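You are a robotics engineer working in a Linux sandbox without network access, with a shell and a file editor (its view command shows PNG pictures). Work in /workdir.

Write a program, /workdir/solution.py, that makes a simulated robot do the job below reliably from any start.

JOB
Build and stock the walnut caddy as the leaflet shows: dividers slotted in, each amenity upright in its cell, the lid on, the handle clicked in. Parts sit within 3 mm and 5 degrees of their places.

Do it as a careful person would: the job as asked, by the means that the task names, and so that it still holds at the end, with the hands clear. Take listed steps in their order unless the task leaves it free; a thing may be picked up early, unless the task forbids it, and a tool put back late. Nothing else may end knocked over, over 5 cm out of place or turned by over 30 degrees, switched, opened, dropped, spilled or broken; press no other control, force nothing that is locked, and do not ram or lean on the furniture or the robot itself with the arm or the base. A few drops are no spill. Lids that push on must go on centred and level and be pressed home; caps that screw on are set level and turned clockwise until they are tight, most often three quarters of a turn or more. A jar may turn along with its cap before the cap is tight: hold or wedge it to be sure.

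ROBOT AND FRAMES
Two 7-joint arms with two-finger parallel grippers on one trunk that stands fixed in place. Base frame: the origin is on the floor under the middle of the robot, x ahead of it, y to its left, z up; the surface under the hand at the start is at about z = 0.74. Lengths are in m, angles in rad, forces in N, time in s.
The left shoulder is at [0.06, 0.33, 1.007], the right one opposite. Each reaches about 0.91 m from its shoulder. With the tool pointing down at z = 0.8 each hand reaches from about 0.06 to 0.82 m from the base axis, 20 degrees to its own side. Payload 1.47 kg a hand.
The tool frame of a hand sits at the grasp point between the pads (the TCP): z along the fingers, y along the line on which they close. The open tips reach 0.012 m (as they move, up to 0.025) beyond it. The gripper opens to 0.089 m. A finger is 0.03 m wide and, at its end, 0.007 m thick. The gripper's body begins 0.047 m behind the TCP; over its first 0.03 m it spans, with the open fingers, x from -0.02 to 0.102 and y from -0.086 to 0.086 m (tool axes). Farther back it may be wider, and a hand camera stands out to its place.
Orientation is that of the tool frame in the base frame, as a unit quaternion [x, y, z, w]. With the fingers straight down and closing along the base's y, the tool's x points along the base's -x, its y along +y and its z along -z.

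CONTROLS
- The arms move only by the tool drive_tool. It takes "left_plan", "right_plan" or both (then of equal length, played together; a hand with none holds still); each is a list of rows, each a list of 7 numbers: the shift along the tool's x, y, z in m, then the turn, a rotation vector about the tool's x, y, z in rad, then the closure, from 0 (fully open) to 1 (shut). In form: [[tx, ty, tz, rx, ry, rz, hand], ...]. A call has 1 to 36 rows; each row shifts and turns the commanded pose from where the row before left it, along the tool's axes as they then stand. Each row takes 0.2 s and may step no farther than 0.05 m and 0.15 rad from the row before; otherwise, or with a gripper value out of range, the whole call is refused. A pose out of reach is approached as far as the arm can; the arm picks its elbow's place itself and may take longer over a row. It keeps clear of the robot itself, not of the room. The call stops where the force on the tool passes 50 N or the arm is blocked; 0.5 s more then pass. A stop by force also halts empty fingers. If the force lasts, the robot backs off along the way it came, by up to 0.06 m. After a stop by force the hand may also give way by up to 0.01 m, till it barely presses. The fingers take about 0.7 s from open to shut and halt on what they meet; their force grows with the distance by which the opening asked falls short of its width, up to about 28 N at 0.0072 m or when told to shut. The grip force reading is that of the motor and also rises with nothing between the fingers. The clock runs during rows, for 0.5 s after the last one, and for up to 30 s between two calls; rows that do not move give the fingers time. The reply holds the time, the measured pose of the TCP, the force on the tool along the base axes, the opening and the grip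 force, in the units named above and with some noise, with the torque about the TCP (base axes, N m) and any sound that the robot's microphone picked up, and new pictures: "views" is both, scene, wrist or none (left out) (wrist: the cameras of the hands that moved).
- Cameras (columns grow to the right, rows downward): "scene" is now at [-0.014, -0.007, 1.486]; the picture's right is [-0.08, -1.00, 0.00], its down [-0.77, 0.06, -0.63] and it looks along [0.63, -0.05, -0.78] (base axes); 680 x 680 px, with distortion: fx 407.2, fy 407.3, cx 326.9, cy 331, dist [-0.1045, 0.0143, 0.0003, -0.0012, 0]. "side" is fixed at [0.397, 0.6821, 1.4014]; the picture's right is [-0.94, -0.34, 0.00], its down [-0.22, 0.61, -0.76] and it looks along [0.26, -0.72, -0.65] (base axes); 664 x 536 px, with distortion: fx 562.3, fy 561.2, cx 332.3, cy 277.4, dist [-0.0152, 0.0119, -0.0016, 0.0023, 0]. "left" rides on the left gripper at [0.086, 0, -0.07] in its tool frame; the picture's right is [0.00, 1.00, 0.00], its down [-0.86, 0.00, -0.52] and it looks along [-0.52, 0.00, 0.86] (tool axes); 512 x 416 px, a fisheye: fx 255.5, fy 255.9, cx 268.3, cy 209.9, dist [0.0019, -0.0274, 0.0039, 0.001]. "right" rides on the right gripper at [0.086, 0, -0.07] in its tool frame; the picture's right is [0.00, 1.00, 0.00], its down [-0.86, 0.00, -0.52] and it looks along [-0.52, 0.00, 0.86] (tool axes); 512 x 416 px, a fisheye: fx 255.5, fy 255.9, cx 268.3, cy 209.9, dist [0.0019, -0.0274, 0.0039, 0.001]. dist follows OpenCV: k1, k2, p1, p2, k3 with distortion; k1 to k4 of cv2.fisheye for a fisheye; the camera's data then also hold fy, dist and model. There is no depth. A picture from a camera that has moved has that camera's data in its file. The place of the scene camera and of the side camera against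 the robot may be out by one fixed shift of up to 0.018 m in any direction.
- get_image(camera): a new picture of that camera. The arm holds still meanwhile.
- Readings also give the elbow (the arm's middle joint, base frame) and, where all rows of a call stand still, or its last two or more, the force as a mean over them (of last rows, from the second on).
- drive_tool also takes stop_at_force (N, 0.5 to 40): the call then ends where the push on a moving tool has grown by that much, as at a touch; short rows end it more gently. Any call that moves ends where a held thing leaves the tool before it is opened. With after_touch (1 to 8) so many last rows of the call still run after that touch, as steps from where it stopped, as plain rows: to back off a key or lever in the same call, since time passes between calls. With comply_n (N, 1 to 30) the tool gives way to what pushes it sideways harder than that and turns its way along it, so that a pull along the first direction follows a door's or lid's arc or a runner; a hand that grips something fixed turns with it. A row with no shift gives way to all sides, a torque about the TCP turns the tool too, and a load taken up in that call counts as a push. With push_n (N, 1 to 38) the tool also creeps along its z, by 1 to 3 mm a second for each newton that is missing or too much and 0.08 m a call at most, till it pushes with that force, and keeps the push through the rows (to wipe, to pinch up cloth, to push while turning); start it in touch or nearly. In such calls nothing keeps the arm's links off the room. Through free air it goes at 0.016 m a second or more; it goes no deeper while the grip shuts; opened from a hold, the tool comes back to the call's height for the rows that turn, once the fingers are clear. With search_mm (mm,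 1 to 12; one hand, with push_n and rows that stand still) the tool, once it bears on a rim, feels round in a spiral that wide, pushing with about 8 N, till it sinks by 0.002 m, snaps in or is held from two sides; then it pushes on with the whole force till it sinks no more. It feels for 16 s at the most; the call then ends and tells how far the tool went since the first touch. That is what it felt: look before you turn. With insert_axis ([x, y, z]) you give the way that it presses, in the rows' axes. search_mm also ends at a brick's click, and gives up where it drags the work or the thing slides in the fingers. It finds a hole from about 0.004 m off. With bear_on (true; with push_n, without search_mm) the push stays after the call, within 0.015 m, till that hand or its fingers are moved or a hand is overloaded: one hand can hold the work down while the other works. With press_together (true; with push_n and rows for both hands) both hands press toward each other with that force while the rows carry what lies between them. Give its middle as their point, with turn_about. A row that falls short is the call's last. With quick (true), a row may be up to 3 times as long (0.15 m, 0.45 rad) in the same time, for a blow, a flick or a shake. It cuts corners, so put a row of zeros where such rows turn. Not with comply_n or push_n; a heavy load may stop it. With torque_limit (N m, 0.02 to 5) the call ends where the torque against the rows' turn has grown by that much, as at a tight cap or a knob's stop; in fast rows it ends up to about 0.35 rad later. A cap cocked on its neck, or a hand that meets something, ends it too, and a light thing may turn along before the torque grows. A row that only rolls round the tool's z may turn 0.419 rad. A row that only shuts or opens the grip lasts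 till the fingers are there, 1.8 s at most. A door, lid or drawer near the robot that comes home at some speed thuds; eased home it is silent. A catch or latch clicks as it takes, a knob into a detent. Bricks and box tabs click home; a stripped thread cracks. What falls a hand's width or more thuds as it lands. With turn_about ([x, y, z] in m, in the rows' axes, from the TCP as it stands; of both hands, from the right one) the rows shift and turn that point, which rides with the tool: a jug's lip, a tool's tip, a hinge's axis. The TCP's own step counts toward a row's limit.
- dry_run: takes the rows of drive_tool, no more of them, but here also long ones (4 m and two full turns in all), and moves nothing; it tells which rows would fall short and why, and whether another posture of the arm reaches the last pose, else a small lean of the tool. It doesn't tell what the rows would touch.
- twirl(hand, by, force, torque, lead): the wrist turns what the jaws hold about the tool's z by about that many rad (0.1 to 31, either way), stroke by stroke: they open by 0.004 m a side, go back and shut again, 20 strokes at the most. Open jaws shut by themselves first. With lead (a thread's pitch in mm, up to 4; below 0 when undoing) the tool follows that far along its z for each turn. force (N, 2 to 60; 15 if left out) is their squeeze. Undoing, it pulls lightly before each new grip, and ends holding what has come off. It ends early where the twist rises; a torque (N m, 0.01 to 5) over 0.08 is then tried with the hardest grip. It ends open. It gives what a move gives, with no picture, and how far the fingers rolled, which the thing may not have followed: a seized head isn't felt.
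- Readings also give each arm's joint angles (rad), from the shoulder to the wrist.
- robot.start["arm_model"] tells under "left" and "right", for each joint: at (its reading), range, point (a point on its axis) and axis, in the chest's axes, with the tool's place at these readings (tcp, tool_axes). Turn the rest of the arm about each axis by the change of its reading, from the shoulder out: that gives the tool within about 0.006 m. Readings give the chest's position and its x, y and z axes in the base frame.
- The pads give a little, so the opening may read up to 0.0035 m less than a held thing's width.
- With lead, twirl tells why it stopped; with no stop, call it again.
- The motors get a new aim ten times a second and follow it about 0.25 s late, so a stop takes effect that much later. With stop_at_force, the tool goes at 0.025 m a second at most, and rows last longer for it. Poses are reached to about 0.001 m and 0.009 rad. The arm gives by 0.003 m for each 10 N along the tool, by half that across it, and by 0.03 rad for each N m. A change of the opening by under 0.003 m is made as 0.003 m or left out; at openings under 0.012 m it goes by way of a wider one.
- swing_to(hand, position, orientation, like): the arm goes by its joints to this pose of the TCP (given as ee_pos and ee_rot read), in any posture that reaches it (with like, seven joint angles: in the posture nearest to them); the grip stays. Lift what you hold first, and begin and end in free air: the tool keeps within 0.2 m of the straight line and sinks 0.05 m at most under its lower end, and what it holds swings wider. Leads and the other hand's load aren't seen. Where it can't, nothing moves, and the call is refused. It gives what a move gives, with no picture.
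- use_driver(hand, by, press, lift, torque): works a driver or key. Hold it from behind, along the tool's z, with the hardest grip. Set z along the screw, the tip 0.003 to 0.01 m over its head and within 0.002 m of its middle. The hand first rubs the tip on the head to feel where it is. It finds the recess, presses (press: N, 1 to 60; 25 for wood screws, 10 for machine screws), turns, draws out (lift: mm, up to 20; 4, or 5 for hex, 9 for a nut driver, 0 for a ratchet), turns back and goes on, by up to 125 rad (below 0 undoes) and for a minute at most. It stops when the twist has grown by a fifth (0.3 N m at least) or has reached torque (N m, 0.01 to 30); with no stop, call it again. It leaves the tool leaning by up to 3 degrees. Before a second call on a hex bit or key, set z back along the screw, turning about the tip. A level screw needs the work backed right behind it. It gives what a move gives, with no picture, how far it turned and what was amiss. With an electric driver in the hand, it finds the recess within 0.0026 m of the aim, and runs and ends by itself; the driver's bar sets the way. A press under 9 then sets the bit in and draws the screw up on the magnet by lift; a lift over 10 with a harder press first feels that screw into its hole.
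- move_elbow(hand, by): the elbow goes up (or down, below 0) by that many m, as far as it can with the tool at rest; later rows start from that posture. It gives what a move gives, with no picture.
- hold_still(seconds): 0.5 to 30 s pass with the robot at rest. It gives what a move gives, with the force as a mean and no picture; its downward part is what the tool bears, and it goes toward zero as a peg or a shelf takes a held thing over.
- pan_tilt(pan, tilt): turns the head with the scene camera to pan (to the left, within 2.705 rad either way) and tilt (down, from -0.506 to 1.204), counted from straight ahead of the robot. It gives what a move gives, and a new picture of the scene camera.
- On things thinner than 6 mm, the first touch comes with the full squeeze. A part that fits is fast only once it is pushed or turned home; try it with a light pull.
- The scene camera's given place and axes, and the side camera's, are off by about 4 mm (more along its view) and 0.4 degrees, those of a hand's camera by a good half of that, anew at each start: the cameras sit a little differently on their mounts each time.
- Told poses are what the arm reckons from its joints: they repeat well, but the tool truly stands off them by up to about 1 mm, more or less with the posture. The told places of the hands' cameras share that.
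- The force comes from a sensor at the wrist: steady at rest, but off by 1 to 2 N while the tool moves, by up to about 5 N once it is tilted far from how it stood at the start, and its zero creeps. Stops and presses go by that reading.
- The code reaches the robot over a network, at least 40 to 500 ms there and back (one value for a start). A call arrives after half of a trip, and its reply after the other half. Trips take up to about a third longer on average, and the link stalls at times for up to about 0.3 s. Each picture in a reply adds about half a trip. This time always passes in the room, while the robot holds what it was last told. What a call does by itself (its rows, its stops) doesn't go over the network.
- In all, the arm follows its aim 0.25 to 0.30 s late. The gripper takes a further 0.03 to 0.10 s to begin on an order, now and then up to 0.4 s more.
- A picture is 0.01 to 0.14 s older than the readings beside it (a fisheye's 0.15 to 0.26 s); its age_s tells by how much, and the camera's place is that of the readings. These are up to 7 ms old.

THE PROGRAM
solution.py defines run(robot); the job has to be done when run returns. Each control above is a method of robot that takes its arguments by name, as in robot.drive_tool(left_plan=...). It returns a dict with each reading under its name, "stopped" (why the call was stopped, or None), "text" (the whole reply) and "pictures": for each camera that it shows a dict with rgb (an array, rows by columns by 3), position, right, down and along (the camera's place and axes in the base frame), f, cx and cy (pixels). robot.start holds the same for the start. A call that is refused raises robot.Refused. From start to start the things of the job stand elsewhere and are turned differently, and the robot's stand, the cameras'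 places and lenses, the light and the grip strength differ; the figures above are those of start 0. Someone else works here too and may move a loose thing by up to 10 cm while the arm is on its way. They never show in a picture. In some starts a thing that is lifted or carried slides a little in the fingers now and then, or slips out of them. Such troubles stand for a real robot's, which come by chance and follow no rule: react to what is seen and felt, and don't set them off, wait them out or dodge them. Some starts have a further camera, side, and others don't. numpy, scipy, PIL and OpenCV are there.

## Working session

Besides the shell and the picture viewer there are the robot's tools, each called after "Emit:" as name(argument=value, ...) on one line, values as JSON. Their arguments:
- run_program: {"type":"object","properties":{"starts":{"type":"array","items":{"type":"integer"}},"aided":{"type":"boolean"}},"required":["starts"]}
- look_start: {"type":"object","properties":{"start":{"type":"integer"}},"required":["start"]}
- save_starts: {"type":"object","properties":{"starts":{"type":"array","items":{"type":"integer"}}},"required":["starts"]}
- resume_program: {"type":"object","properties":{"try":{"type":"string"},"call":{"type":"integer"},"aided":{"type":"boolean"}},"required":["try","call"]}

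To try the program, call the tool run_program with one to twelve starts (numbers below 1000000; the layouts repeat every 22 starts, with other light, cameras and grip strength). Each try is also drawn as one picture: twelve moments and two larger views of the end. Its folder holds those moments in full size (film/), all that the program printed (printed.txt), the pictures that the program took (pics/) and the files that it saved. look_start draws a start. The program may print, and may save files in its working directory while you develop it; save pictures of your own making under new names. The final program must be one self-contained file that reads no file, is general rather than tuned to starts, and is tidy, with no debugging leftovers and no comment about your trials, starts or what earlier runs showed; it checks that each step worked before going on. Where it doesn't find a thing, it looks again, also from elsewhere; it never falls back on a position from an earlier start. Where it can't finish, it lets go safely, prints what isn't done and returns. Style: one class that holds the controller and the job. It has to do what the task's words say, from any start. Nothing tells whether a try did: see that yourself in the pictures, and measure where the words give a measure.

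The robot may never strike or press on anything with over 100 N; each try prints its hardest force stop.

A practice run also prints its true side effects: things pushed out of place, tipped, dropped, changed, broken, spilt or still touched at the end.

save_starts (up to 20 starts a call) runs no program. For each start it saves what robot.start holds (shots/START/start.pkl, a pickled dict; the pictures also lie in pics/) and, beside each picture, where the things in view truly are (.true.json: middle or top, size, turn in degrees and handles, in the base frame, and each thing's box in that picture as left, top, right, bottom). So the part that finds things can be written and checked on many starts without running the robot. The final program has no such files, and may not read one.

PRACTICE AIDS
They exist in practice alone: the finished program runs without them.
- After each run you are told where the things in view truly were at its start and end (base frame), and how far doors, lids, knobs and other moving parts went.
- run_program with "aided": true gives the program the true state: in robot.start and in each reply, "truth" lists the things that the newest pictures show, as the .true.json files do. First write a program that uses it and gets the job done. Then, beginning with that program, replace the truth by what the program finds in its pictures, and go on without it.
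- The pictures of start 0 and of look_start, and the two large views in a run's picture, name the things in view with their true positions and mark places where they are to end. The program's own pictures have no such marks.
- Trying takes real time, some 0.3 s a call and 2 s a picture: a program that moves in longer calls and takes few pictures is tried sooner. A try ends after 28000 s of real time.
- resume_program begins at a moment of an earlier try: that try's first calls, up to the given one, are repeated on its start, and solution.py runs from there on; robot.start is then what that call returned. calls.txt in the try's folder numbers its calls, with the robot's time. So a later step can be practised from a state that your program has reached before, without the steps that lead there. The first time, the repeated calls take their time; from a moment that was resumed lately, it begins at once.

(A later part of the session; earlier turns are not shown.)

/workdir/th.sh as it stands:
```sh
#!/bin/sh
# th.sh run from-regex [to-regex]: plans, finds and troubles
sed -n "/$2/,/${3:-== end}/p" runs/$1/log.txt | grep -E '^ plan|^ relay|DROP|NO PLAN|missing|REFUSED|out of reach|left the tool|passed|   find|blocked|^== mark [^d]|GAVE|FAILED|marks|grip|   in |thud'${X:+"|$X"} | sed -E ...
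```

Emit:
run_program(starts=[141,124,138,130], aided=true)

```text
start 141: the program ran to its end; ended at 611 s after 274 calls; force stops 0; side effects: none; picture: runs/031_start141/film.png
truly, at the start (base frame, m): long divider middle [0.68, 0.035, 0.767], turned -90.0 degrees; long divider middle [0.718, 0.035, 0.767], turned -90.0 degrees; short divider middle [0.605, 0.345, 0.767], turned 0.0 degrees; short divider middle [0.605, 0.3, 0.767], turned 0.0 degrees; short divider middle [0.605, 0.255, 0.767], turned 0.0 degrees; mouth rinse middle [0.759, -0.287, 0.798], turned 115.0 degrees; hair balm middle [0.731, -0.128, 0.798], turned -95.0 degrees; bath foam middle [0.684, -0.279, 0.798], turned 9.0 degrees; hand cream middle [0.755, -0.196, 0.798], turned 0.0 degrees; sewing kit carton middle [0.585, -0.303, 0.785], turned 178.0 degrees; shoe sponge carton middle [0.631, -0.209, 0.785], turned -43.0 degrees; cotton buds carton middle [0.569, -0.2, 0.785], turned -87.0 degrees; shaving foam carton middle [0.65, -0.128, 0.785], turned -82.0 degrees; face scrub pot middle [0.464, -0.221, 0.775], turned 30.0 degrees; body butter pot middle [0.404, -0.091, 0.763], turned 111.0 degrees; foot soak pot middle [0.569, -0.128, 0.775], turned -90.0 degrees
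truly, at the end (base frame, m): long divider middle [0.532, 0.055, 0.777], turned -90.0 degrees; long divider middle [0.584, 0.055, 0.777], turned -90.0 degrees; short divider middle [0.558, 0.107, 0.777], turned 0.0 degrees; short divider middle [0.558, 0.056, 0.777], turned 0.0 degrees; short divider middle [0.558, 0.003, 0.777], turned 0.0 degrees; mouth rinse middle [0.759, -0.287, 0.798], turned 115.0 degrees; hair balm middle [0.731, -0.128, 0.798], turned -95.0 degrees; bath foam middle [0.684, -0.279, 0.798], turned 9.0 degrees; hand cream middle [0.755, -0.196, 0.798], turned 0.0 degrees; sewing kit carton middle [0.585, -0.303, 0.785], turned 178.0 degrees; shoe sponge carton middle [0.631, -0.209, 0.785], turned -43.0 degrees; cotton buds carton middle [0.569, -0.2, 0.785], turned -87.0 degrees; shaving foam carton middle [0.65, -0.128, 0.785], turned -82.0 degrees; face scrub pot middle [0.464, -0.221, 0.775], turned 30.0 degrees; body butter pot middle [0.404, -0.091, 0.763], turned 111.0 degrees; foot soak pot middle [0.569, -0.128, 0.775], turned -90.0 degrees
The caddy is built and stocked.
tries [1, 3, 1, 1, 3, 0, 0, 0, 0, 0, 0, 0, 0, 0, 0, 0, 0, 0, 1]

start 124: the program ran to its end; ended at 705 s after 289 calls; force stops 0; side effects: none; picture: runs/031_start124/film.png
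truly, at the start (base frame, m): long divider middle [0.73, 0.135, 0.767], turned -90.0 degrees; long divider middle [0.768, 0.135, 0.767], turned -90.0 degrees; short divider middle [0.655, 0.445, 0.767], turned 0.0 degrees; short divider middle [0.655, 0.4, 0.767], turned 0.0 degrees; short divider middle [0.655, 0.355, 0.767], turned 0.0 degrees; mouth rinse middle [0.744, -0.277, 0.756], turned -3.0 degrees; hair balm middle [0.781, -0.028, 0.798], turned -95.0 degrees; bath foam middle [0.686, -0.262, 0.756], turned -177.0 degrees; hand cream middle [0.872, -0.124, 0.757], turned 92.0 degrees; sewing kit carton middle [0.619, -0.172, 0.785], turned -97.0 degrees; shoe sponge carton middle [0.687, -0.117, 0.785], turned -159.0 degrees; cotton buds carton middle [0.619, -0.1, 0.785], turned -87.0 degrees; shaving foam carton middle [0.698, -0.017, 0.785], turned -71.0 degrees; face scrub pot middle [0.443, -0.114, 0.763], turned 12.0 degrees; body butter pot middle [0.518, -0.192, 0.775], turned 10.0 degrees; foot soak pot middle [0.619, -0.028, 0.775], turned -90.0 degrees
truly, at the end (base frame, m): long divider middle [0.581, 0.155, 0.777], turned 90.0 degrees; long divider middle [0.633, 0.155, 0.777], turned -90.0 degrees; short divider middle [0.608, 0.208, 0.777], turned 0.0 degrees; short divider middle [0.607, 0.155, 0.777], turned 0.0 degrees; short divider middle [0.607, 0.104, 0.777], turned 0.0 degrees; mouth rinse middle [0.744, -0.277, 0.756], turned -3.0 degrees; hair balm middle [0.781, -0.028, 0.798], turned -95.0 degrees; bath foam middle [0.686, -0.262, 0.756], turned -177.0 degrees; hand cream middle [0.872, -0.124, 0.757], turned 92.0 degrees; sewing kit carton middle [0.619, -0.172, 0.785], turned -97.0 degrees; shoe sponge carton middle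 [0.687, -0.117, 0.785], turned -159.0 degrees; cotton buds carton middle [0.619, -0.1, 0.785], turned -87.0 degrees; shaving foam carton middle [0.698, -0.017, 0.785], turned -71.0 degrees; face scrub pot middle [0.443, -0.114, 0.763], turned 12.0 degrees; body butter pot middle [0.518, -0.192, 0.775], turned 10.0 degrees; foot soak pot middle [0.619, -0.028, 0.775], turned -90.0 degrees
The caddy is built and stocked.
tries [2, 1, 2, 1, 2, 0, 0, 0, 0, 0, 0, 0, 0, 0, 0, 0, 0, 0, 2]

start 138: the program ran to its end; ended at 1371 s after 528 calls; force stops 0; side effects: none; picture: runs/031_start138/film.png
truly, at the start (base frame, m): long divider middle [0.68, -0.065, 0.767], turned -90.0 degrees; long divider middle [0.718, -0.065, 0.767], turned -90.0 degrees; short divider middle [0.605, 0.245, 0.767], turned 0.0 degrees; short divider middle [0.605, 0.2, 0.767], turned 0.0 degrees; short divider middle [0.605, 0.155, 0.767], turned 0.0 degrees; mouth rinse middle [0.761, -0.392, 0.798], turned 2.0 degrees; hair balm middle [0.708, -0.214, 0.798], turned 38.0 degrees; bath foam middle [0.665, -0.386, 0.798], turned -169.0 degrees; hand cream middle [0.83, -0.345, 0.756], turned -88.0 degrees; sewing kit carton middle [0.588, -0.382, 0.785], turned -85.0 degrees; shoe sponge carton middle [0.65, -0.3, 0.785], turned -92.0 degrees; cotton buds carton middle [0.569, -0.3, 0.785], turned -87.0 degrees; shaving foam carton middle [0.649, -0.212, 0.785], turned -20.0 degrees; face scrub pot middle [0.468, -0.326, 0.775], turned -64.0 degrees; body butter pot middle [0.429, -0.228, 0.763], turned 105.0 degrees; foot soak pot middle [0.569, -0.228, 0.775], turned -90.0 degrees
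truly, at the end (base frame, m): long divider middle [0.533, -0.045, 0.777], turned -90.0 degrees; long divider middle [0.585, -0.045, 0.777], turned 90.0 degrees; short divider middle [0.559, 0.007, 0.777], turned 0.0 degrees; short divider middle [0.559, -0.045, 0.777], turned 0.0 degrees; short divider middle [0.559, -0.097, 0.777], turned 0.0 degrees; mouth rinse middle [0.761, -0.392, 0.798], turned 2.0 degrees; hair balm middle [0.708, -0.214, 0.798], turned 38.0 degrees; bath foam middle [0.665, -0.386, 0.798], turned -169.0 degrees; hand cream middle [0.83, -0.345, 0.756], turned -88.0 degrees; sewing kit carton middle [0.588, -0.382, 0.785], turned -85.0 degrees; shoe sponge carton middle [0.65, -0.3, 0.785], turned -92.0 degrees; cotton buds carton middle [0.569, -0.3, 0.785], turned -87.0 degrees; shaving foam carton middle [0.649, -0.212, 0.785], turned -20.0 degrees; face scrub pot middle [0.468, -0.326, 0.775], turned -64.0 degrees; body butter pot middle [0.429, -0.228, 0.763], turned 105.0 degrees; foot soak pot middle [0.569, -0.228, 0.775], turned -90.0 degrees
Stopped: the handle won't go to its place
Not done: handle
tries [2, 3, 2, 2, 2, 0, 0, 0, 0, 0, 0, 0, 0, 0, 0, 0, 0, 0, 18]

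start 130: the program ran to its end; ended at 844 s after 341 calls; force stops 0; side effects: none; picture: runs/031_start130/film.png
truly, at the start (base frame, m): long divider middle [0.68, -0.015, 0.767], turned -90.0 degrees; long divider middle [0.718, -0.015, 0.767], turned -90.0 degrees; short divider middle [0.605, 0.295, 0.767], turned 0.0 degrees; short divider middle [0.605, 0.25, 0.767], turned 0.0 degrees; short divider middle [0.605, 0.205, 0.767], turned 0.0 degrees; mouth rinse middle [0.764, -0.321, 0.798], turned -56.0 degrees; hair balm middle [0.734, -0.166, 0.798], turned 85.0 degrees; bath foam middle [0.638, -0.339, 0.798], turned 54.0 degrees; hand cream middle [0.702, -0.263, 0.798], turned 13.0 degrees; sewing kit carton middle [0.569, -0.322, 0.785], turned -97.0 degrees; shoe sponge carton middle [0.624, -0.263, 0.785], turned -172.0 degrees; cotton buds carton middle [0.569, -0.25, 0.785], turned -87.0 degrees; shaving foam carton middle [0.65, -0.178, 0.785], turned -82.0 degrees; face scrub pot middle [0.493, -0.392, 0.758], turned 177.0 degrees; body butter pot middle [0.392, -0.3, 0.763], turned 71.0 degrees; foot soak pot middle [0.569, -0.178, 0.775], turned -90.0 degrees
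truly, at the end (base frame, m): long divider middle [0.532, 0.005, 0.777], turned -90.0 degrees; long divider middle [0.584, 0.005, 0.777], turned -90.0 degrees; short divider middle [0.558, 0.057, 0.777], turned 0.0 degrees; short divider middle [0.558, 0.005, 0.777], turned 0.0 degrees; short divider middle [0.559, -0.046, 0.777], turned 0.0 degrees; mouth rinse middle [0.764, -0.321, 0.798], turned -56.0 degrees; hair balm middle [0.734, -0.166, 0.798], turned 85.0 degrees; bath foam middle [0.638, -0.339, 0.798], turned 54.0 degrees; hand cream middle [0.702, -0.263, 0.798], turned 13.0 degrees; sewing kit carton middle [0.569, -0.322, 0.785], turned -97.0 degrees; shoe sponge carton middle [0.624, -0.263, 0.785], turned -172.0 degrees; cotton buds carton middle [0.569, -0.25, 0.785], turned -87.0 degrees; shaving foam carton middle [0.65, -0.178, 0.785], turned -82.0 degrees; face scrub pot middle [0.493, -0.392, 0.758], turned 177.0 degrees; body butter pot middle [0.392, -0.3, 0.763], turned 71.0 degrees; foot soak pot middle [0.569, -0.178, 0.775], turned -90.0 degrees
The caddy is built and stocked.
tries [1, 1, 2, 2, 3, 0, 0, 0, 0, 0, 0, 0, 0, 0, 0, 0, 0, 0, 2]
```

```bash
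cd /workdir && python mkfinal.py && wc -l solution.py src/* && N=150 ./th.sh 031_start138 "DROP handle" | cut -c1-220 | head -150
```

```text
lines 2112 classes 1
undefined trouble 2106
unused local palette row
  2112 solution.py
    15 src/00_head.py
    28 src/03_const.py
    51 src/05_colours.py
   224 src/10_math.py
   362 src/20_shapes.py
   376 src/30_vision.py
   229 src/50_class.py
   322 src/55_look.py
   133 src/60_plan.py
   264 src/65_carry.py
   105 src/70_job.py
    21 src/75_finish.py
     4 src/80_run.py
  4246 total
DROP handle [.649 .035 .812] tilt 0.4 yaw 90.0
find handle 3 [.615 .561 .739] tilt 0.0 yaw 92.2 0.35
find handle 3 [.656 .056 .774] tilt 80.2 yaw -85.3 DOWN 0.71
find handle 11 [.656 .038 .791] tilt 0.3 yaw 86.5 0.15
find handle 11 [.926 .070 .742] tilt 86.5 yaw -87.9 0.82
find handle 2 [.926 .071 .743] tilt 87.2 yaw -87.9 0.75
find handle 2 [.927 .073 .743] tilt 88.1 yaw -87.2 0.78
find handle 10 [.924 .069 .742] tilt 85.7 yaw -87.7 0.85
find handle 10 [.658 .057 .788] tilt 74.7 yaw -85.8 DOWN 1.08
find handle 2 [.658 .057 .787] tilt 75.1 yaw -85.6 DOWN 1.13
NO PLAN handle
find handle 2 [.659 .058 .787] tilt 74.2 yaw -86.2 DOWN 1.07
NO PLAN handle
find handle 3 [.660 .058 .787] tilt 74.1 yaw -86.2 DOWN 1.18
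NO PLAN handle
find handle 2 [.660 .058 .787] tilt 73.9 yaw -86.1 DOWN 1.13
NO PLAN handle
find handle 2 [.660 .058 .787] tilt 74.0 yaw -86.2 DOWN 1.1
NO PLAN handle
find handle 3 [.659 .058 .787] tilt 74.1 yaw -86.2 DOWN 1.15
NO PLAN handle
find handle 2 [.660 .058 .787] tilt 73.9 yaw -86.1 DOWN 1.14
NO PLAN handle
find handle 2 [.660 .058 .787] tilt 74.0 yaw -86.0 DOWN 1.11
NO PLAN handle
find handle 3 [.659 .058 .787] tilt 74.1 yaw -86.1 DOWN 1.17
NO PLAN handle
find handle 2 [.660 .058 .787] tilt 74.0 yaw -86.2 DOWN 1.14
NO PLAN handle
find handle 2 [.659 .058 .787] tilt 74.2 yaw -86.4 DOWN 1.05
NO PLAN handle
find handle 3 [.659 .058 .787] tilt 74.1 yaw -86.2 DOWN 1.15
NO PLAN handle
find handle 2 [.660 .058 .787] tilt 74.0 yaw -86.1 DOWN 1.13
NO PLAN handle
find handle 2 [.660 .058 .787] tilt 73.9 yaw -86.0 DOWN 1.07
NO PLAN handle
find handle 3 [.660 .058 .787] tilt 74.1 yaw -86.1 DOWN 1.15
NO PLAN handle
find handle 2 [.660 .058 .787] tilt 73.9 yaw -86.2 DOWN 1.12
NO PLAN handle
find handle 2 [.660 .058 .787] tilt 74.0 yaw -86.1 DOWN 1.07
NO PLAN handle
find handle 3 [.659 .058 .787] tilt 74.2 yaw -86.1 DOWN 1.16
```

View /workdir/runs/031_start138/film.png

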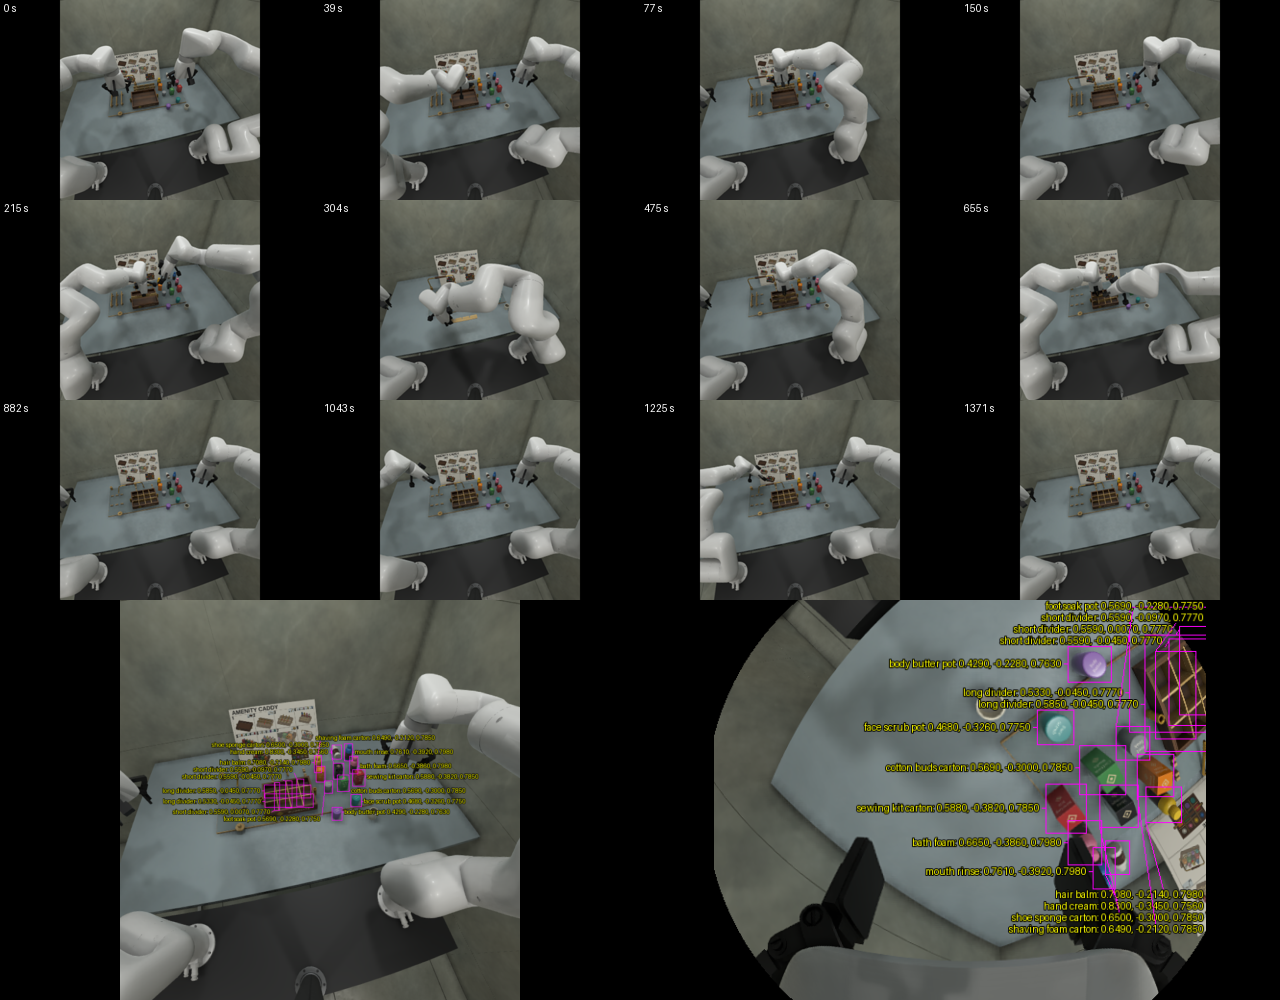

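```bash
cd /workdir && ls runs/031_start138/pics | tail -30; cat src/60_plan.py src/65_carry.py
```

```text
528_left.json
528_left.png
532_left.json
532_left.png
537_left.json
537_left.png
541_left.json
541_left.png
545_left.json
545_left.png
549_left.json
549_left.png
551_left.json
551_left.png
555_left.json
555_left.png
560_left.json
560_left.png
564_left.json
564_left.png
568_left.json
568_left.png
572_left.json
572_left.png
576_left.json
576_left.png
578_left.json
578_left.png
583_left.json
583_left.png

    # ------------------------------------------------------------ planning transfers

    def options(self, thing, hands, holds, sources, targets):
        """Every hand, hold and pair of poses by which a thing might go, each with a first cost."""
        found = []
        for hand, hold in product(hands, holds):
            starts = [make_end(self.arms[hand], thing.shape, hold, *pair) for pair in sources]
            ends = [make_end(self.arms[hand], thing.shape, hold, *pair) for pair in targets if any(starts)]
            failed = [before for used, before in thing.setbacks if used == hand]
            for source in filter(None, starts):
                repeats = sum(np.abs(source.tool - before).max() < 0.3 for before in failed)
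                cost = hold.cost + source.cost + 0.3 * len(failed) + repeats
                found += [Record(thing=thing, hand=hand, hold=hold, source=source, target=target,
                                 cost=cost + target.cost + 0.15 * abs(source.winding - target.winding))
                          for target in ends if target and repeats < 3 and abs(source.winding - target.winding) < 2.9]
        return found

    def plan(self, thing, goals, purpose, holds=None, hands=HANDS, beside=()):
        """The easiest transfer of a thing to one of these poses, or None.

        Its purpose is "home", "aside", "nudge" (within its cell) or "relay" (to the other hand).
        beside: further solids that will be in the way until the thing is taken.
        """
        shape, present = thing.shape, [*self.solids(hands[0], without=thing), *beside]
        later = self.solids(thing.hand or hands[0], without=thing)
        margin = np.interp(thing.tries, [3, 7], [0, -1.5]) * MM
        sources = [(frame, 0.0) for frame in alike(shape, thing.pose)]
        if shape.kind == "divider" and not holds:
            sources += [(frame @ pose(rotation=turn(X * a * DEG)), 1.0) for frame, _ in sources for a in (-4, 4)]
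        targets = [(frame, 0.0) for goal in goals for frame in alike(shape, goal)]
        options = self.options(thing, hands, holds or shape.holds, sources, targets)
        queue = [(option.cost, k, False, option) for k, option in enumerate(options)]
        heapq.heapify(queue)
        tries = 0
        while queue and tries < 25:
            cost, k, measured, option = heapq.heappop(queue)
            ends = ((option.source, present), (option.target, later))
            if not all(end.reachable is not False and self.room_at(end, option.hold.width + SNUG, solids) > margin
                       for end, solids in ends):
                continue
            if not measured:
                cost += sum(2 * np.exp(-end.room / (2.5 * MM)) for end, _ in ends)
                heapq.heappush(queue, (cost, k, True, option))
            elif all(self.can_reach(option.hand, end, solids) for end, solids in ends):
                tries += 1
                if self.complete(option, present, later):
                    option.purpose = purpose
                    return option
        return None

    def can_reach(self, hand, end, solids):
        if end.reachable is None:
            end.reachable = self.entry(hand, [hover(self.arms[hand], end.tool), end.tool], 0, solids) is not None
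        return end.reachable

    def room_at(self, end, gap, solids):
        """Clearance of the gripper on its way down to a hold."""
        if end.room is None:
            end.room = self.room([backed(end.tool, h) for h in (0, 0.02, 0.045)], gap, solids)
        return end.room

    def complete(self, option, present, later):
        """Adds the whole path and the opening to an option. Tells whether the arm can follow it."""
        thing, arm, width = option.thing, self.arms[option.hand], option.hold.width
        start, end = option.source.tool, option.target.tool
        way = self.route(start, end, width, later, apply(invert(option.hold.tool), thing.shape.cloud))
        if way is None:
            return False
        descent = [backed(start, h) for h in (0, 0.02, 0.045)]
        option.gap = next((width + extra for extra in (0.022, 0.014)
                           if self.room(descent, width + extra, present) > min(5 * MM, option.source.room)),
                          width + SNUG)
        option.path = [hover(arm, start), *way, hover(arm, end)]
        solids = present + placed(thing.shape.solids, thing.pose)
        return self.entry(option.hand, option.path, option.gap, solids) is not None

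    def free_poses(self, thing, tilt):
        """Poses at this tilt at clear places beside the mat, those that suit both arms first."""
        shape, solids = thing.shape, self.solids("left", without=thing)[1:]
        yaws = (90,) if is_long(shape) else range(90, 271, 30) if tilt % 180 else (0, 30, 60)[:12 // shape.symmetry]
        frames = [resting(shape, tilt * DEG, yaw * DEG) for yaw in yaws or (0,)]
        spots = lattice(np.arange(0.32, 0.6, 0.03), spread(0.45, 0.05), [self.station[2, 3] - MAT])
        rooms = np.array([clearance(apply(frames[0], shape.cloud[::5]) + spot, solids, enough=0.08) for spot in spots])
        order = np.argsort(np.abs(spots[:, 1]) + np.abs(spots[:, 0] - 0.38) - 6 * rooms)
        return [shifted(frame, spots[k]) for k in order[rooms[order] > 0.03][:3] for frame in frames]

    def plan_from(self, frame, thing, *task, **options):
        """The transfer that would be planned if the thing were at this pose."""
        before, thing.pose = thing.pose, frame
        plan = self.plan(thing, *task, **options)
        thing.pose = before
        return plan

    def plans_aside(self, thing, tilt, holds):
        """Transfers to each new clear pose at this tilt in turn, the easiest first."""
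        goals, frame = self.free_poses(thing, tilt), thing.pose
        while True:
            goals = [goal for goal in goals if np.greater(misfit(thing.shape, goal, frame), [0.02, 15 * DEG]).any()]
            plan = self.plan(thing, goals, "aside", holds)
            if not plan:
                return
            yield plan
            frame = plan.target.frame

    def plan_detour(self, thing, awkward=False):
        """A transfer to a clear place: as nearly upright as can be, and so that the next can right it further."""
        shape = thing.shape
        holds = spare_holds(shape, thing.pose) if awkward or is_long(shape) else shape.holds
        if is_long(shape):
            tilts = (88, -88) if thing is self.handle else [min(tilt_of(thing.pose) / DEG, 155)]
            return first(first(self.plans_aside(thing, tilt, holds)) for tilt in tilts)
        better, poor = [], None
        for tilt in shape.tilts:
            for plan in self.plans_aside(thing, tilt, holds):
                if not better or self.plan_from(plan.target.frame, thing, better, "aside"):
                    return plan
                poor = poor or plan
            better += self.free_poses(thing, tilt)
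        return poor

    def plan_relay(self, thing):
        """A transfer of a long thing that lies flat to where the other hand can take it by its top."""
        hands = sorted(HANDS, key=lambda h: np.linalg.norm(thing.pose[:3, 3] - shoulder(self.arms[h])))
        for (x, z), hand in product(np.roll(MEETINGS, thing.tries // 4, 0), hands):
            meeting = pose((x, 0, z), turn(X * side_of(self.arms[hand]) * 45 * DEG)) @ pose(-thing.shape.core)
            plan = self.plan(thing, [meeting], "relay", thing.shape.relays, [hand])
            if plan:
                giver = plan.path[3]
                if self.plan_from(giver @ invert(plan.hold.tool), thing, [self.goal(thing)], "home",
                                  hands=[other_hand(hand)], beside=placed(gripper(34).solids, giver)):
                    return plan
        return None

    # ------------------------------------------------------------ picking and putting down

    def grasp(self, plan, goal):
        """Takes the open fingers to a hold and shuts them. Tells whether they have the thing."""
        thing, hand, hold = plan.thing, plan.hand, plan.hold
        if self.feel_to(hand, backed(goal, 0.03), 6):
            end, force, step = (backed(goal, -4 * MM), 3, 3 * MM) if hold.rough else (goal, 6, 5 * MM)
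            self.feel_to(hand, end, force, step)
        if np.linalg.norm((self.tool_pose(hand) - goal)[:3, 3]) < 6 * MM:
            self.set_gap(hand, hold.width - CARTON_SQUEEZE if thing.shape.kind == "carton" else 0)
            log("   grip", self.gap(hand), self.reading[hand + "_finger_force"], self.force(hand), (self.tool_pose(hand) - goal)[:3, 3] / MM)
            squeezed = hold.rough and plan.purpose == "aside"
            if self.holds(hand) and (squeezed or abs(self.gap(hand) - hold.width) < 5 * MM):
                miss = (invert(self.tool_pose(hand)) @ goal)[:3, 3]
                thing.hand, thing.width = hand, max(hold.width, self.gap(hand))
                thing.grip = shifted(invert(hold.tool), miss * [1, 0, 1])
                thing.pose = self.tool_pose(hand) @ thing.grip
                return True
            self.set_gap(hand, plan.gap)
        self.drive(hand, [plan.path[0]], step=0.015)
        return False

    def pick(self, plan):
        """Takes hold of a thing after a last look at it. Tells whether the hand has it."""
        thing, before = plan.thing, plan.thing.pose
        if not self.enter(plan.hand, plan.path, plan.gap):
            return False
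        view = self.look(plan.hand)
        seen = self.follow_tray(view) if plan.purpose == "nudge" else self.track(thing, [view])
        if not seen or not self.review(view, thing):
            return False
        goal = thing.pose @ invert(before) @ plan.source.tool
        if np.linalg.norm((goal - plan.source.tool)[:3, 3]) > 5 * MM:
            return False
        if not self.grasp(plan, goal):
            self.lose(thing)
        return thing.sure

    def hand_over(self, relay):
        """Holds a thing up for the other hand to take. Gives that hand's plan, or None if it hasn't got it."""
        thing, giver, before = relay.thing, relay.hand, relay.target.frame
        plan = self.carry(thing, before) and self.plan(thing, [self.goal(thing)], "home", hands=[other_hand(giver)])
        if not plan or not self.enter(plan.hand, plan.path, plan.gap):
            return None
        log(" relay", pd(plan))
        before, thing.grip = thing.pose, self.sight_load(thing, [self.look(plan.hand)])
        thing.pose = self.tool_pose(giver) @ thing.grip
        if not self.grasp(plan, thing.pose @ invert(before) @ plan.source.tool):
            return None
        self.set_gap(giver, relay.gap)
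        self.drive(giver, [backed(self.aim[giver], 0.08)], step=0.015)
        self.park(giver)
        return plan

    def carry(self, thing, goal):
        """Takes a held thing up and over to just above a pose."""
        hand, end = thing.hand, goal @ invert(thing.grip)
        way = self.route(self.aim[hand], end, self.gap(hand), self.solids(hand), apply(thing.grip, thing.shape.cloud))
        return (way is not None and self.drive(hand, way[1:2], step=0.012)
                and self.drive(hand, way[2:3], step=0.025, angle=0.1))

    def sight_load(self, thing, views):
        """How a held thing sits between the pads in these views, where it may have slid or turned."""
        self.screen_for(thing, views)
        here = self.tool_pose(thing.hand)
        axes, start = here[:3, :3], here @ thing.grip
        slack = [3 * MM, 0.8 * MM * len(views), 3 * MM, 0.01, 0.05, 0.01]
        if thing is self.handle:
            slack = [3 * MM] * 3 + [0.04, 0.02, 0.01]
        slid = climb(views, thing, start, 3 * MM, 4 * DEG, axes.T[::2], axes.T[1:2])[0]
        fits = [fit_edges(views, thing.shape, frame, slack, axes)[:2] for frame in (start, slid)]
        scores = [merit(views, thing, *fit) for fit in fits]
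        frame = fits[int(scores[1] > scores[0] + 0.08)][0]
        change = invert(here) @ frame @ invert(thing.grip)
        log("   load", views[0].hand, len(views), "shift", ((apply(invert(here) @ frame, thing.shape.middle) - apply(thing.grip, thing.shape.middle)) / MM).round(1),
            "turn", (turn_between(np.eye(4), change) / DEG).round(1), np.round(scores, 2))
        return invert(here) @ frame

    def side_views(self, thing):
        """Pictures of a held thing from two sides, taken by the other hand."""
        hand = other_hand(thing.hand)
        point, side = apply(thing.pose, [0, 0, 0.01]), side_of(self.arms[hand])
        views = [view for yaws in ([20, 30, 10, 45], [65, 55, 75, 85])
                 for view in self.look_at(hand, point, -side * np.array(yaws) * DEG, lean=0.4)]
        self.park(hand)
        return views

    def check_grip(self, thing, view, closely):
        """Corrects how a thing sits in the hand, where that has changed or has to be known exactly.

        The other hand's camera tells that best; the hand's own is the last resort.
        """
        seen = thing.grip if is_long(thing.shape) else self.sight_load(thing, [view])
        offset, angle = misfit(thing.shape, seen, thing.grip)
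        views = self.aligned(self.side_views(thing)) if closely or offset > 3 * MM or angle > 4 * DEG else []
        if views:
            thing.grip = self.sight_load(thing, views)
        elif closely:
            thing.grip = seen

    def height_over(self, thing, target):
        return (apply(thing.pose, thing.shape.middle) - apply(target, thing.shape.middle))[2]

    def tool_for(self, thing, target, height):
        return shifted(target, Z * height) @ invert(thing.grip)

    def feel_in(self, thing, target, depth, spacing=0.0):
        """Lowers a held thing into an opening this deep; where it meets the rim, it tries round about."""
        hand = thing.hand
        around = [turn(Z * a * DEG) @ X * spacing for a in (0, 180, 60, 240, 120, 300)] if spacing else []
        for offset in [0 * X, *around]:
            trial = shifted(target, offset)
            if self.drive(hand, [self.tool_for(thing, trial, depth + 5 * MM)], step=0.012):
                lag = (self.aim[hand] - self.tool_pose(hand))[:3, 3] * [0.7, 0.7, 0]
                self.feel_to(hand, shifted(self.tool_for(thing, trial, -3 * MM), lag), 4, (2 if spacing else 3) * MM)
            if not thing.hand:
                return False
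            log("   in", (offset / MM).round(1), ((thing.pose - target)[:3, 3] / MM).round(1))
            if self.height_over(thing, target) < 0.4 * depth:
                return True
        return False

    def press(self, hand, forces):
        """Pushes straight down ever harder, yielding sideways, until something snaps. Then it relaxes."""
        snaps, rest, axes = self.snaps, self.force(hand), self.aim[hand][:3, :3]
        for force in forces:
            aside = (self.force(hand) - rest) * [1, 1, 0] * 0.15 * MM
            rows = [[*(aside @ axes), 0, 0, 0]] + [[0] * 6] * 8
            if not self.play(hand, rows, push_n=force, insert_axis=(-axes[2]).tolist()) or self.snaps > snaps:
                break
        self.feel_to(hand, shifted(self.aim[hand], Z * 0.012), 2, MM)

    def centre(self, thing):
        """Slides a held thing that has come to rest to the middle of its cell. Tells whether it is still held."""
        hand, goal = thing.hand, self.goal(thing)
        offset, twist = (goal - thing.pose)[:3, 3] * [1, 1, 0], 0.0
        if thing.shape.kind == "carton":
            twist = min((turn_between(thing.pose, twin)[2] for twin in alike(thing.shape, goal)), key=abs)
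        if np.linalg.norm(offset) > 0.8 * MM or abs(twist) > 1.5 * DEG:
            self.feel_to(hand, shifted(turned(self.aim[hand], Z * twist, thing.pose[:3, 3]), offset), 5, MM)
        return bool(thing.hand)

    def press_lid(self, target):
        """Presses the lid down until it is home."""
        hand = self.lid.hand
        for force in (5, 12, 22, 35):
            self.feel_to(hand, shifted(self.aim[hand], -Z * 0.012), force, MM)
            if not self.lid.hand or self.height_over(self.lid, target) < 1.5 * MM:
                break
        return bool(self.lid.hand) and self.height_over(self.lid, target) < 2.5 * MM

    def click_handle(self, target, snaps):
        """Pushes the handle down its sockets. Tells whether it is home and stands a light pull."""
        hand = self.handle.hand
        if self.snaps == snaps:
            self.press(hand, (10, 18, 26, 32, 38, 38))
        fast = not self.feel_to(hand, shifted(self.aim[hand], Z * 5 * MM), 3, MM) and self.handle.hand
        log("   click", self.snaps - snaps, fast, self.height_over(self.handle, target))
        return bool(fast) and (self.snaps > snaps or self.height_over(self.handle, target) < 2 * MM)

    def slot_in(self, thing, target):
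        """Dips one end of a divider into its groove, then the other, and pushes it down."""
        hand, half = thing.hand, thing.shape.half[0]
        slope = 4.5 * MM / half
        for across, way in ((0, 1), (0, -1), (1, 1), (-1, -1), (1, -1), (-1, 1)):
            trial = target @ pose((-1.3 * MM * way, across * MM, 0), turn(Y * slope * way))
            clear = self.drive(hand, [self.tool_for(thing, trial, 0.039)], step=0.01, angle=0.03)
            rest = self.torque(hand)
            if clear and self.feel_to(hand, self.tool_for(thing, trial, 0.030), 3, MM):
                self.feel_to(hand, shifted(self.aim[hand], target[:3, 0] * way * 2.6 * MM), 2, 0.5 * MM)
                corner = apply(self.aim[hand] @ thing.grip, X * half * way)
                level = shifted(turned(self.aim[hand], -target[:3, 1] * slope * way, corner), -Z * MM)
                for aside in (0, 1, 2, -1, -2):
                    swung = turned(level, Z * aside * 0.6 * MM / half, corner)
                    if not thing.hand or not self.feel_to(hand, swung, 5, MM if aside == 0 else 0.25 * MM):
                        break
                    tipping = way * (self.torque(hand) - rest) @ target[:3, 1]
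                    log("   tipping", aside, round(tipping, 2))
                    if tipping < 0.12:
                        self.feel_to(hand, shifted(swung, -Z * 0.028), 12, 2 * MM)
                        break
            if not thing.hand:
                return False
            log("   slot", across, way, ((thing.pose - target)[:3, 3] / MM).round(1))
            if self.height_over(thing, target) < 0.02:
                return self.height_over(thing, target) < 2.5 * MM
        return False

    def seat(self, thing, target):
        """Brings a held thing down to its place in the way that its kind needs. Tells whether it got there."""
        if thing.shape.kind == "divider":
            return self.slot_in(thing, target)
        if thing is self.handle:
            snaps = self.snaps
            return self.feel_in(thing, target, RIM - HANDLE_SEAT, 1.8 * MM) and self.click_handle(target, snaps)
        if thing is self.lid:
            return self.feel_in(thing, target, 7 * MM, 1.3 * MM) and self.press_lid(target) and self.centre(thing)
        return self.feel_in(thing, target, RIM - FLOOR) and self.centre(thing)

    def deliver(self, plan):
        """Takes a held thing to the plan's end. Tells whether it rests there."""
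        thing, target = plan.thing, plan.target.frame
        if plan.purpose == "nudge":
            return self.centre(thing)
        for attempt in range(3):
            if not thing.hand or not self.carry(thing, target):
                return False
            if plan.hold.rough:
                return self.feel_in(thing, target, 0.03)
            view, tray = self.look(plan.hand), self.tray.pose
            if plan.purpose == "home" and not (self.follow_tray(view)
                                               or any(map(self.follow_tray, self.side_views(thing)))):
                return False
            target = self.tray.pose @ invert(tray) @ target
            self.check_grip(thing, view, attempt > 0 or is_long(thing.shape))
            if not self.holds(plan.hand):
                self.lose(thing)
            elif self.seat(thing, target) if plan.purpose == "home" else self.feel_in(thing, target, 0.02):
                return True
        return False

    def set_down(self, thing, frame):
        """Takes a held thing back to where it came from, or else lowers it until it rests."""
        if self.carry(thing, frame) and self.feel_in(thing, frame, 0.012, MM):
            return
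        if thing.hand:
            self.feel_to(thing.hand, shifted(self.aim[thing.hand], -Z * 0.25), 4, 4 * MM)

    def let_go(self, hand):
        """Opens the fingers a little and draws them up clear of what they held."""
        thing = self.load(hand)
        if thing:
            if self.tool_pose(hand)[2, 3] > self.aim[hand][2, 3] + MM:
                self.drive(hand, [at_height(self.aim[hand], self.tool_pose(hand)[2, 3])])
            thing.hand = None
            self.set_gap(hand, max(thing.width + SNUG - 2 * MM, 0.014))
        self.drive(hand, [hover(self.arms[hand], self.aim[hand])], step=0.015)

    def transfer(self, plan):
        """Carries out a plan and looks where the thing then stands. Tells whether it was delivered."""
        thing = plan.thing
        log(" plan", thing.name, plan.purpose, pd(plan))
        if not self.pick(plan):
            return False
        refuge = thing.pose
        if plan.purpose == "relay" and (onward := self.hand_over(plan)):
            plan, refuge = onward, next(iter(self.free_poses(thing, 0)), refuge)
        delivered = plan.purpose != "relay" and self.deliver(plan)
        if not delivered and thing.hand:
            self.set_down(thing, refuge)
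        self.let_go(plan.hand)
        if not delivered or not thing.sure or plan.hold.rough:
            self.lose(thing)
        elif thing is self.handle:
            thing.pose = self.goal(thing)
        else:
            thing.pose = shifted(thing.pose, -Z * self.height_over(thing, plan.target.frame))
            view = self.look(plan.hand)
            if plan.purpose != "aside":
                self.follow_tray(view)
            if self.track(thing, [view]) and plan.purpose == "aside" and tilt_of(thing.pose) < 20 * DEG:
                self.orient(thing, [view])
        return delivered
```

```bash
cd /workdir && cat src/70_job.py src/75_finish.py src/80_run.py; cat m13.py; cat mkfinal.py
```

```text
    # ------------------------------------------------------------ the job

    def goal(self, thing):
        return self.tray.pose @ thing.place

    def is_seated(self, thing):
        """Whether a small thing stands level in its cell or on its jar, so that a nudge brings it home."""
        if not thing.sure or is_long(thing.shape):
            return False
        offset = (thing.pose - self.goal(thing))[:3, 3]
        return tilt_of(thing.pose) < 2 * DEG and np.linalg.norm(offset) < 8 * MM and abs(offset[2]) < 2.5 * MM

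    def is_home(self, thing, limit=2.0):
        """Whether a thing is at its place, within a limit in mm. Heights are felt, so those seen count for little."""
        goal = self.goal(thing)
        frame = shifted(thing.pose, Z * 0.6 * (goal - thing.pose)[2, 3]) if tilt_of(thing.pose) < 1 else thing.pose
        offset, angle = misfit(thing.shape, frame, goal)
        log("   misfit", thing.name, round(offset / MM, 1), round(angle / DEG, 1))
        return thing.sure and offset < np.interp(thing.tries, [3, 7], [limit, 2.7]) * MM and angle < 3.5 * DEG

    def lid_is_on(self):
        return self.lid.pose is not None and \
            misfit(self.lid.shape, self.lid.pose, self.jar.pose @ pose(Z * LID_SEAT))[0] < 0.015

    def in_the_way(self, thing, reach):
        """Loose things this near to where a thing is or belongs, the nearest first."""
        clouds = apply(thing.pose, thing.shape.cloud), apply(self.goal(thing), thing.shape.cloud)
        gaps = [(min(clearance(cloud, placed(other.shape.solids, other.pose), enough=reach) for cloud in clouds), k)
                for k, other in enumerate(self.steps) if other is not thing and other.sure and not other.done]
        return [self.steps[k] for gap, k in sorted(gaps) if gap < reach]

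    def next_transfer(self, thing):
        """A transfer that brings a thing to its place, or nearer to that; None if there is none."""
        if thing is self.jar and self.lid_is_on():
            self.lid.done = False
            return self.plan_detour(self.lid)
        if self.is_seated(thing) and (plan := self.plan(thing, [self.goal(thing)], "nudge")):
            return plan
        goal = self.jar.pose @ pose(Z * LID_SEAT) if thing is self.lid else self.goal(thing)
        blocking = [other for other in self.in_the_way(thing, 2 * MM)
                    if clearance(apply(goal, thing.shape.cloud), placed(other.shape.solids, other.pose)) < 2 * MM]
        plan = None if blocking else self.plan(thing, [goal], "home")
        if not plan and not blocking and thing.shape.relays:
            plan = self.plan_relay(thing)
        movable = blocking or [thing] + self.in_the_way(thing, 0.06)
        easy = movable[:1] + [other for other in movable[1:] if not is_long(other.shape)]
        return plan or first(map(self.plan_detour, easy)) or first(self.plan_detour(other, True) for other in movable)

    def inspect(self):
        """Looks over the stocked tray from all round and notes what is off its place."""
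        centre, views = self.tray.pose[:3, 3] + Z * 0.05, []
        for hand in HANDS:
            side = side_of(self.arms[hand])
            for yaws in ([0, 15, -15], [80, 65, 95]):
                views += self.look_at(hand, centre, side * np.array(yaws) * DEG, lean=0.3)
        if not any([self.follow_tray(view) for view in views]):
            return
        self.aligned(views)
        for thing in self.amenities + [self.lid]:
            if thing.done and not (thing is self.jar and (self.lid.done or self.is_seated(self.lid))):
                thing.done = self.track(thing, views) and self.is_home(thing, 2.4)

    def next_thing(self):
        """Searches for all that has got lost. Gives the first thing that is not at its place, or None."""
        if not self.tray.sure and not any(map(self.locate_tray, range(3))):
            raise RuntimeError("the tray is not to be found")
        for thing in self.steps:
            if not thing.sure and thing.misses < 2:
                self.locate(thing)
        for thing in self.steps:
            if not thing.done:
                if not thing.sure and not self.locate(thing):
                    raise RuntimeError(f"the {thing.name} is not to be found")
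                thing.done = self.is_home(thing)
                if not thing.done:
                    return thing
                if thing is self.lid:
                    self.jar.pose = thing.pose @ pose(-Z * LID_SEAT)
                self.mark(thing.name)
        return None

    def attempt(self, thing):
        """Makes one transfer toward getting a thing to its place."""
        if thing.tries >= TRIES:
            raise RuntimeError(f"the {thing.name} won't go to its place")
        thing.tries += 1
        plan = self.next_transfer(thing)
        if not plan:
            log(" NO PLAN", thing.name)
            thing.setbacks.clear()
            self.lose(thing)
        elif not self.transfer(plan):
            plan.thing.setbacks.append((plan.hand, plan.source.tool))

    def build(self):
        """Brings everything to its place in order, with an inspection before the lid, the handle and the end."""
        self.take_stock(self.get_bearings())
        inspected = False
        while (thing := self.next_thing()) or not inspected:
            inspected = not inspected and (thing is None or thing is self.lid or thing is self.handle)
            if inspected:
                self.inspect()
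            else:
                self.attempt(thing)

    def stand_clear(self):
        """Sets down whatever a hand still holds and takes both hands out of the way."""
        for hand in HANDS:
            thing = self.load(hand)
            if thing:
                self.set_down(thing, next(iter(self.free_poses(thing, tilt_of(thing.pose) / DEG)), thing.pose))
                self.let_go(hand)
        for hand in HANDS:
            self.park(hand)

    def work(self):
        """Does the job as far as it can be done, ends with the hands clear and tells what is left."""
        for stage in (self.build, self.stand_clear):
            try:
                stage()
            except Exception as trouble:
                log(__import__("traceback").format_exc())
                print("Stopped:", trouble)
        left = [thing.name for thing in self.steps if not thing.done]
        print("Not done: " + ", ".join(left) if left else "The caddy is built and stocked.")


def run(robot):
    CaddyBuilder(robot).work()
import random
def dropper(j,chance,kinds=None):
    rng=random.Random(int(abs(j.tray.pose[0,3])*1e9)); orig=j.carry; dropped=[]
    def carry(thing,goal):
        if any(t is thing for t in dropped) or (kinds and thing.shape.kind not in kinds): return orig(thing,goal)
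        dropped.append(thing)
        if rng.random()>(0.7 if thing.shape.kind in ("lid","handle") else chance): return orig(thing,goal)
        hand,end=thing.hand,goal@invert(thing.grip)
        way=j.route(j.aim[hand],end,j.gap(hand),j.solids(hand),apply(thing.grip,thing.shape.cloud))
        if way is None: return False
        if rng.random()<0.35: poses=[way[0],*along(way[:2],0.012,0.13)]
        else:
            if not j.drive(hand,way[1:2],step=0.012): return False
            poses=[way[1],*along(way[1:3],0.025,0.1)]
        k=rng.randrange(min(2,len(poses)-2),len(poses)-1); poses=poses[:k+3]
        moves=[invert(a)@b for a,b in zip(poses,poses[1:])]
        shut=float(np.clip(1-j.asked_gap[hand]/OPEN,0,1)); wide=1-(thing.width+0.008)/OPEN
        rows=[[*map(float,m[:3,3]),*map(float,Rotation.from_matrix(m[:3,:3]).as_rotvec()),shut if i<k else wide] for i,m in enumerate(moves)]+[[0]*6+[wide]]*2
        j.reading.update(j.robot.drive_tool(**{hand+'_plan':rows[-36:]})); j.asked_gap[hand]=thing.width+0.008
        j.aim[hand]=j.tool_pose(hand); thing.pose=j.aim[hand]@thing.grip
        log(' DROP',thing.name,desc(thing.pose)); j.lose(thing); j.mark('drop')
        return False
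    j.carry=carry

def main(j):
    j.take_stock(j.get_bearings()); log('tray',desc(j.tray.pose),j.mount); j.mark('stock')
    j.take_stock=j.get_bearings=j.inspect=lambda *a:None
    dropper(j,0.7,('divider','handle'))
    for t in j.amenities+[j.lid]: t.skip=True
    nxt=j.is_home
    j.is_home=lambda t,*a: hasattr(t,'skip') or nxt(t,*a)
    lp=j.mark; keep=j.jar.pose
    def mark(tag):
        if tag=='lid': j.jar.pose=keep
        lp(tag)
    j.mark=mark
    j.work()
    print('tries',[t.tries for t in j.steps])
import ast, glob, re, sys, py_compile
text = "".join(open(f).read() for f in sorted(glob.glob("src/[0-8]*.py")))
tree = ast.parse(text); lines = text.split("\n"); drop = set()
for node in ast.walk(tree):
    if isinstance(node, ast.Expr) and isinstance(node.value, ast.Call):
        f = node.value.func
        if (isinstance(f, ast.Name) and f.id == "log") or (isinstance(f, ast.Attribute) and f.attr == "mark"):
            drop |= set(range(node.lineno - 1, node.end_lineno))
drop |= {k for k, l in enumerate(lines) if "change = invert(here) @ frame @ invert(thing.grip)" in l}
out = "\n".join(l for k, l in enumerate(lines) if k not in drop)
target = sys.argv[1] if len(sys.argv) > 1 else "solution.py"
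open(target, "w").write(out)
py_compile.compile(target, doraise=True)
tree = ast.parse(out)
print("lines", out.count("\n"), "classes", sum(isinstance(n, ast.ClassDef) for n in ast.walk(tree)))
for k, l in enumerate(out.split("\n")):
    if len(l) > 120 or l != l.rstrip(): print("long/trailing", k + 1, l[:60])
loads = {n.id for n in ast.walk(tree) if isinstance(n, ast.Name) and isinstance(n.ctx, ast.Load)} | {n.attr for n in ast.walk(tree) if isinstance(n, ast.Attribute) and isinstance(n.ctx, ast.Load)}
import builtins
defined = set(dir(builtins))
for n in ast.walk(tree):
    if isinstance(n, (ast.FunctionDef, ast.ClassDef)):
        defined.add(n.name)
        if n.name not in loads and n.name not in ("run", "__init__"): print("unused def", n.name)
    if isinstance(n, ast.Name) and isinstance(n.ctx, ast.Store):
        defined.add(n.id)
        if n.id not in loads and n.id != "_": print("unused name", n.id, n.lineno)
    if isinstance(n, ast.Attribute) and isinstance(n.ctx, ast.Store) and n.attr not in loads: print("unused attr", n.attr, n.lineno)
    if isinstance(n, ast.arg): defined.add(n.arg)
    if isinstance(n, ast.alias):
        defined.add(n.asname or n.name)
        if (n.asname or n.name) not in loads: print("unused import", n.name)
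for n in ast.walk(tree):
    if isinstance(n, ast.Name) and n.id not in defined: print("undefined", n.id, n.lineno)
for fn in ast.walk(tree):
    if isinstance(fn, ast.FunctionDef):
        st = {n.id for n in ast.walk(fn) if isinstance(n, ast.Name) and isinstance(n.ctx, ast.Store)} | {a.arg for a in fn.args.args}
        ld = {n.id for n in ast.walk(fn) if isinstance(n, ast.Name) and isinstance(n.ctx, ast.Load)}
        for name in st - ld - {"_", "self"}: print("unused local", fn.name, name)
```

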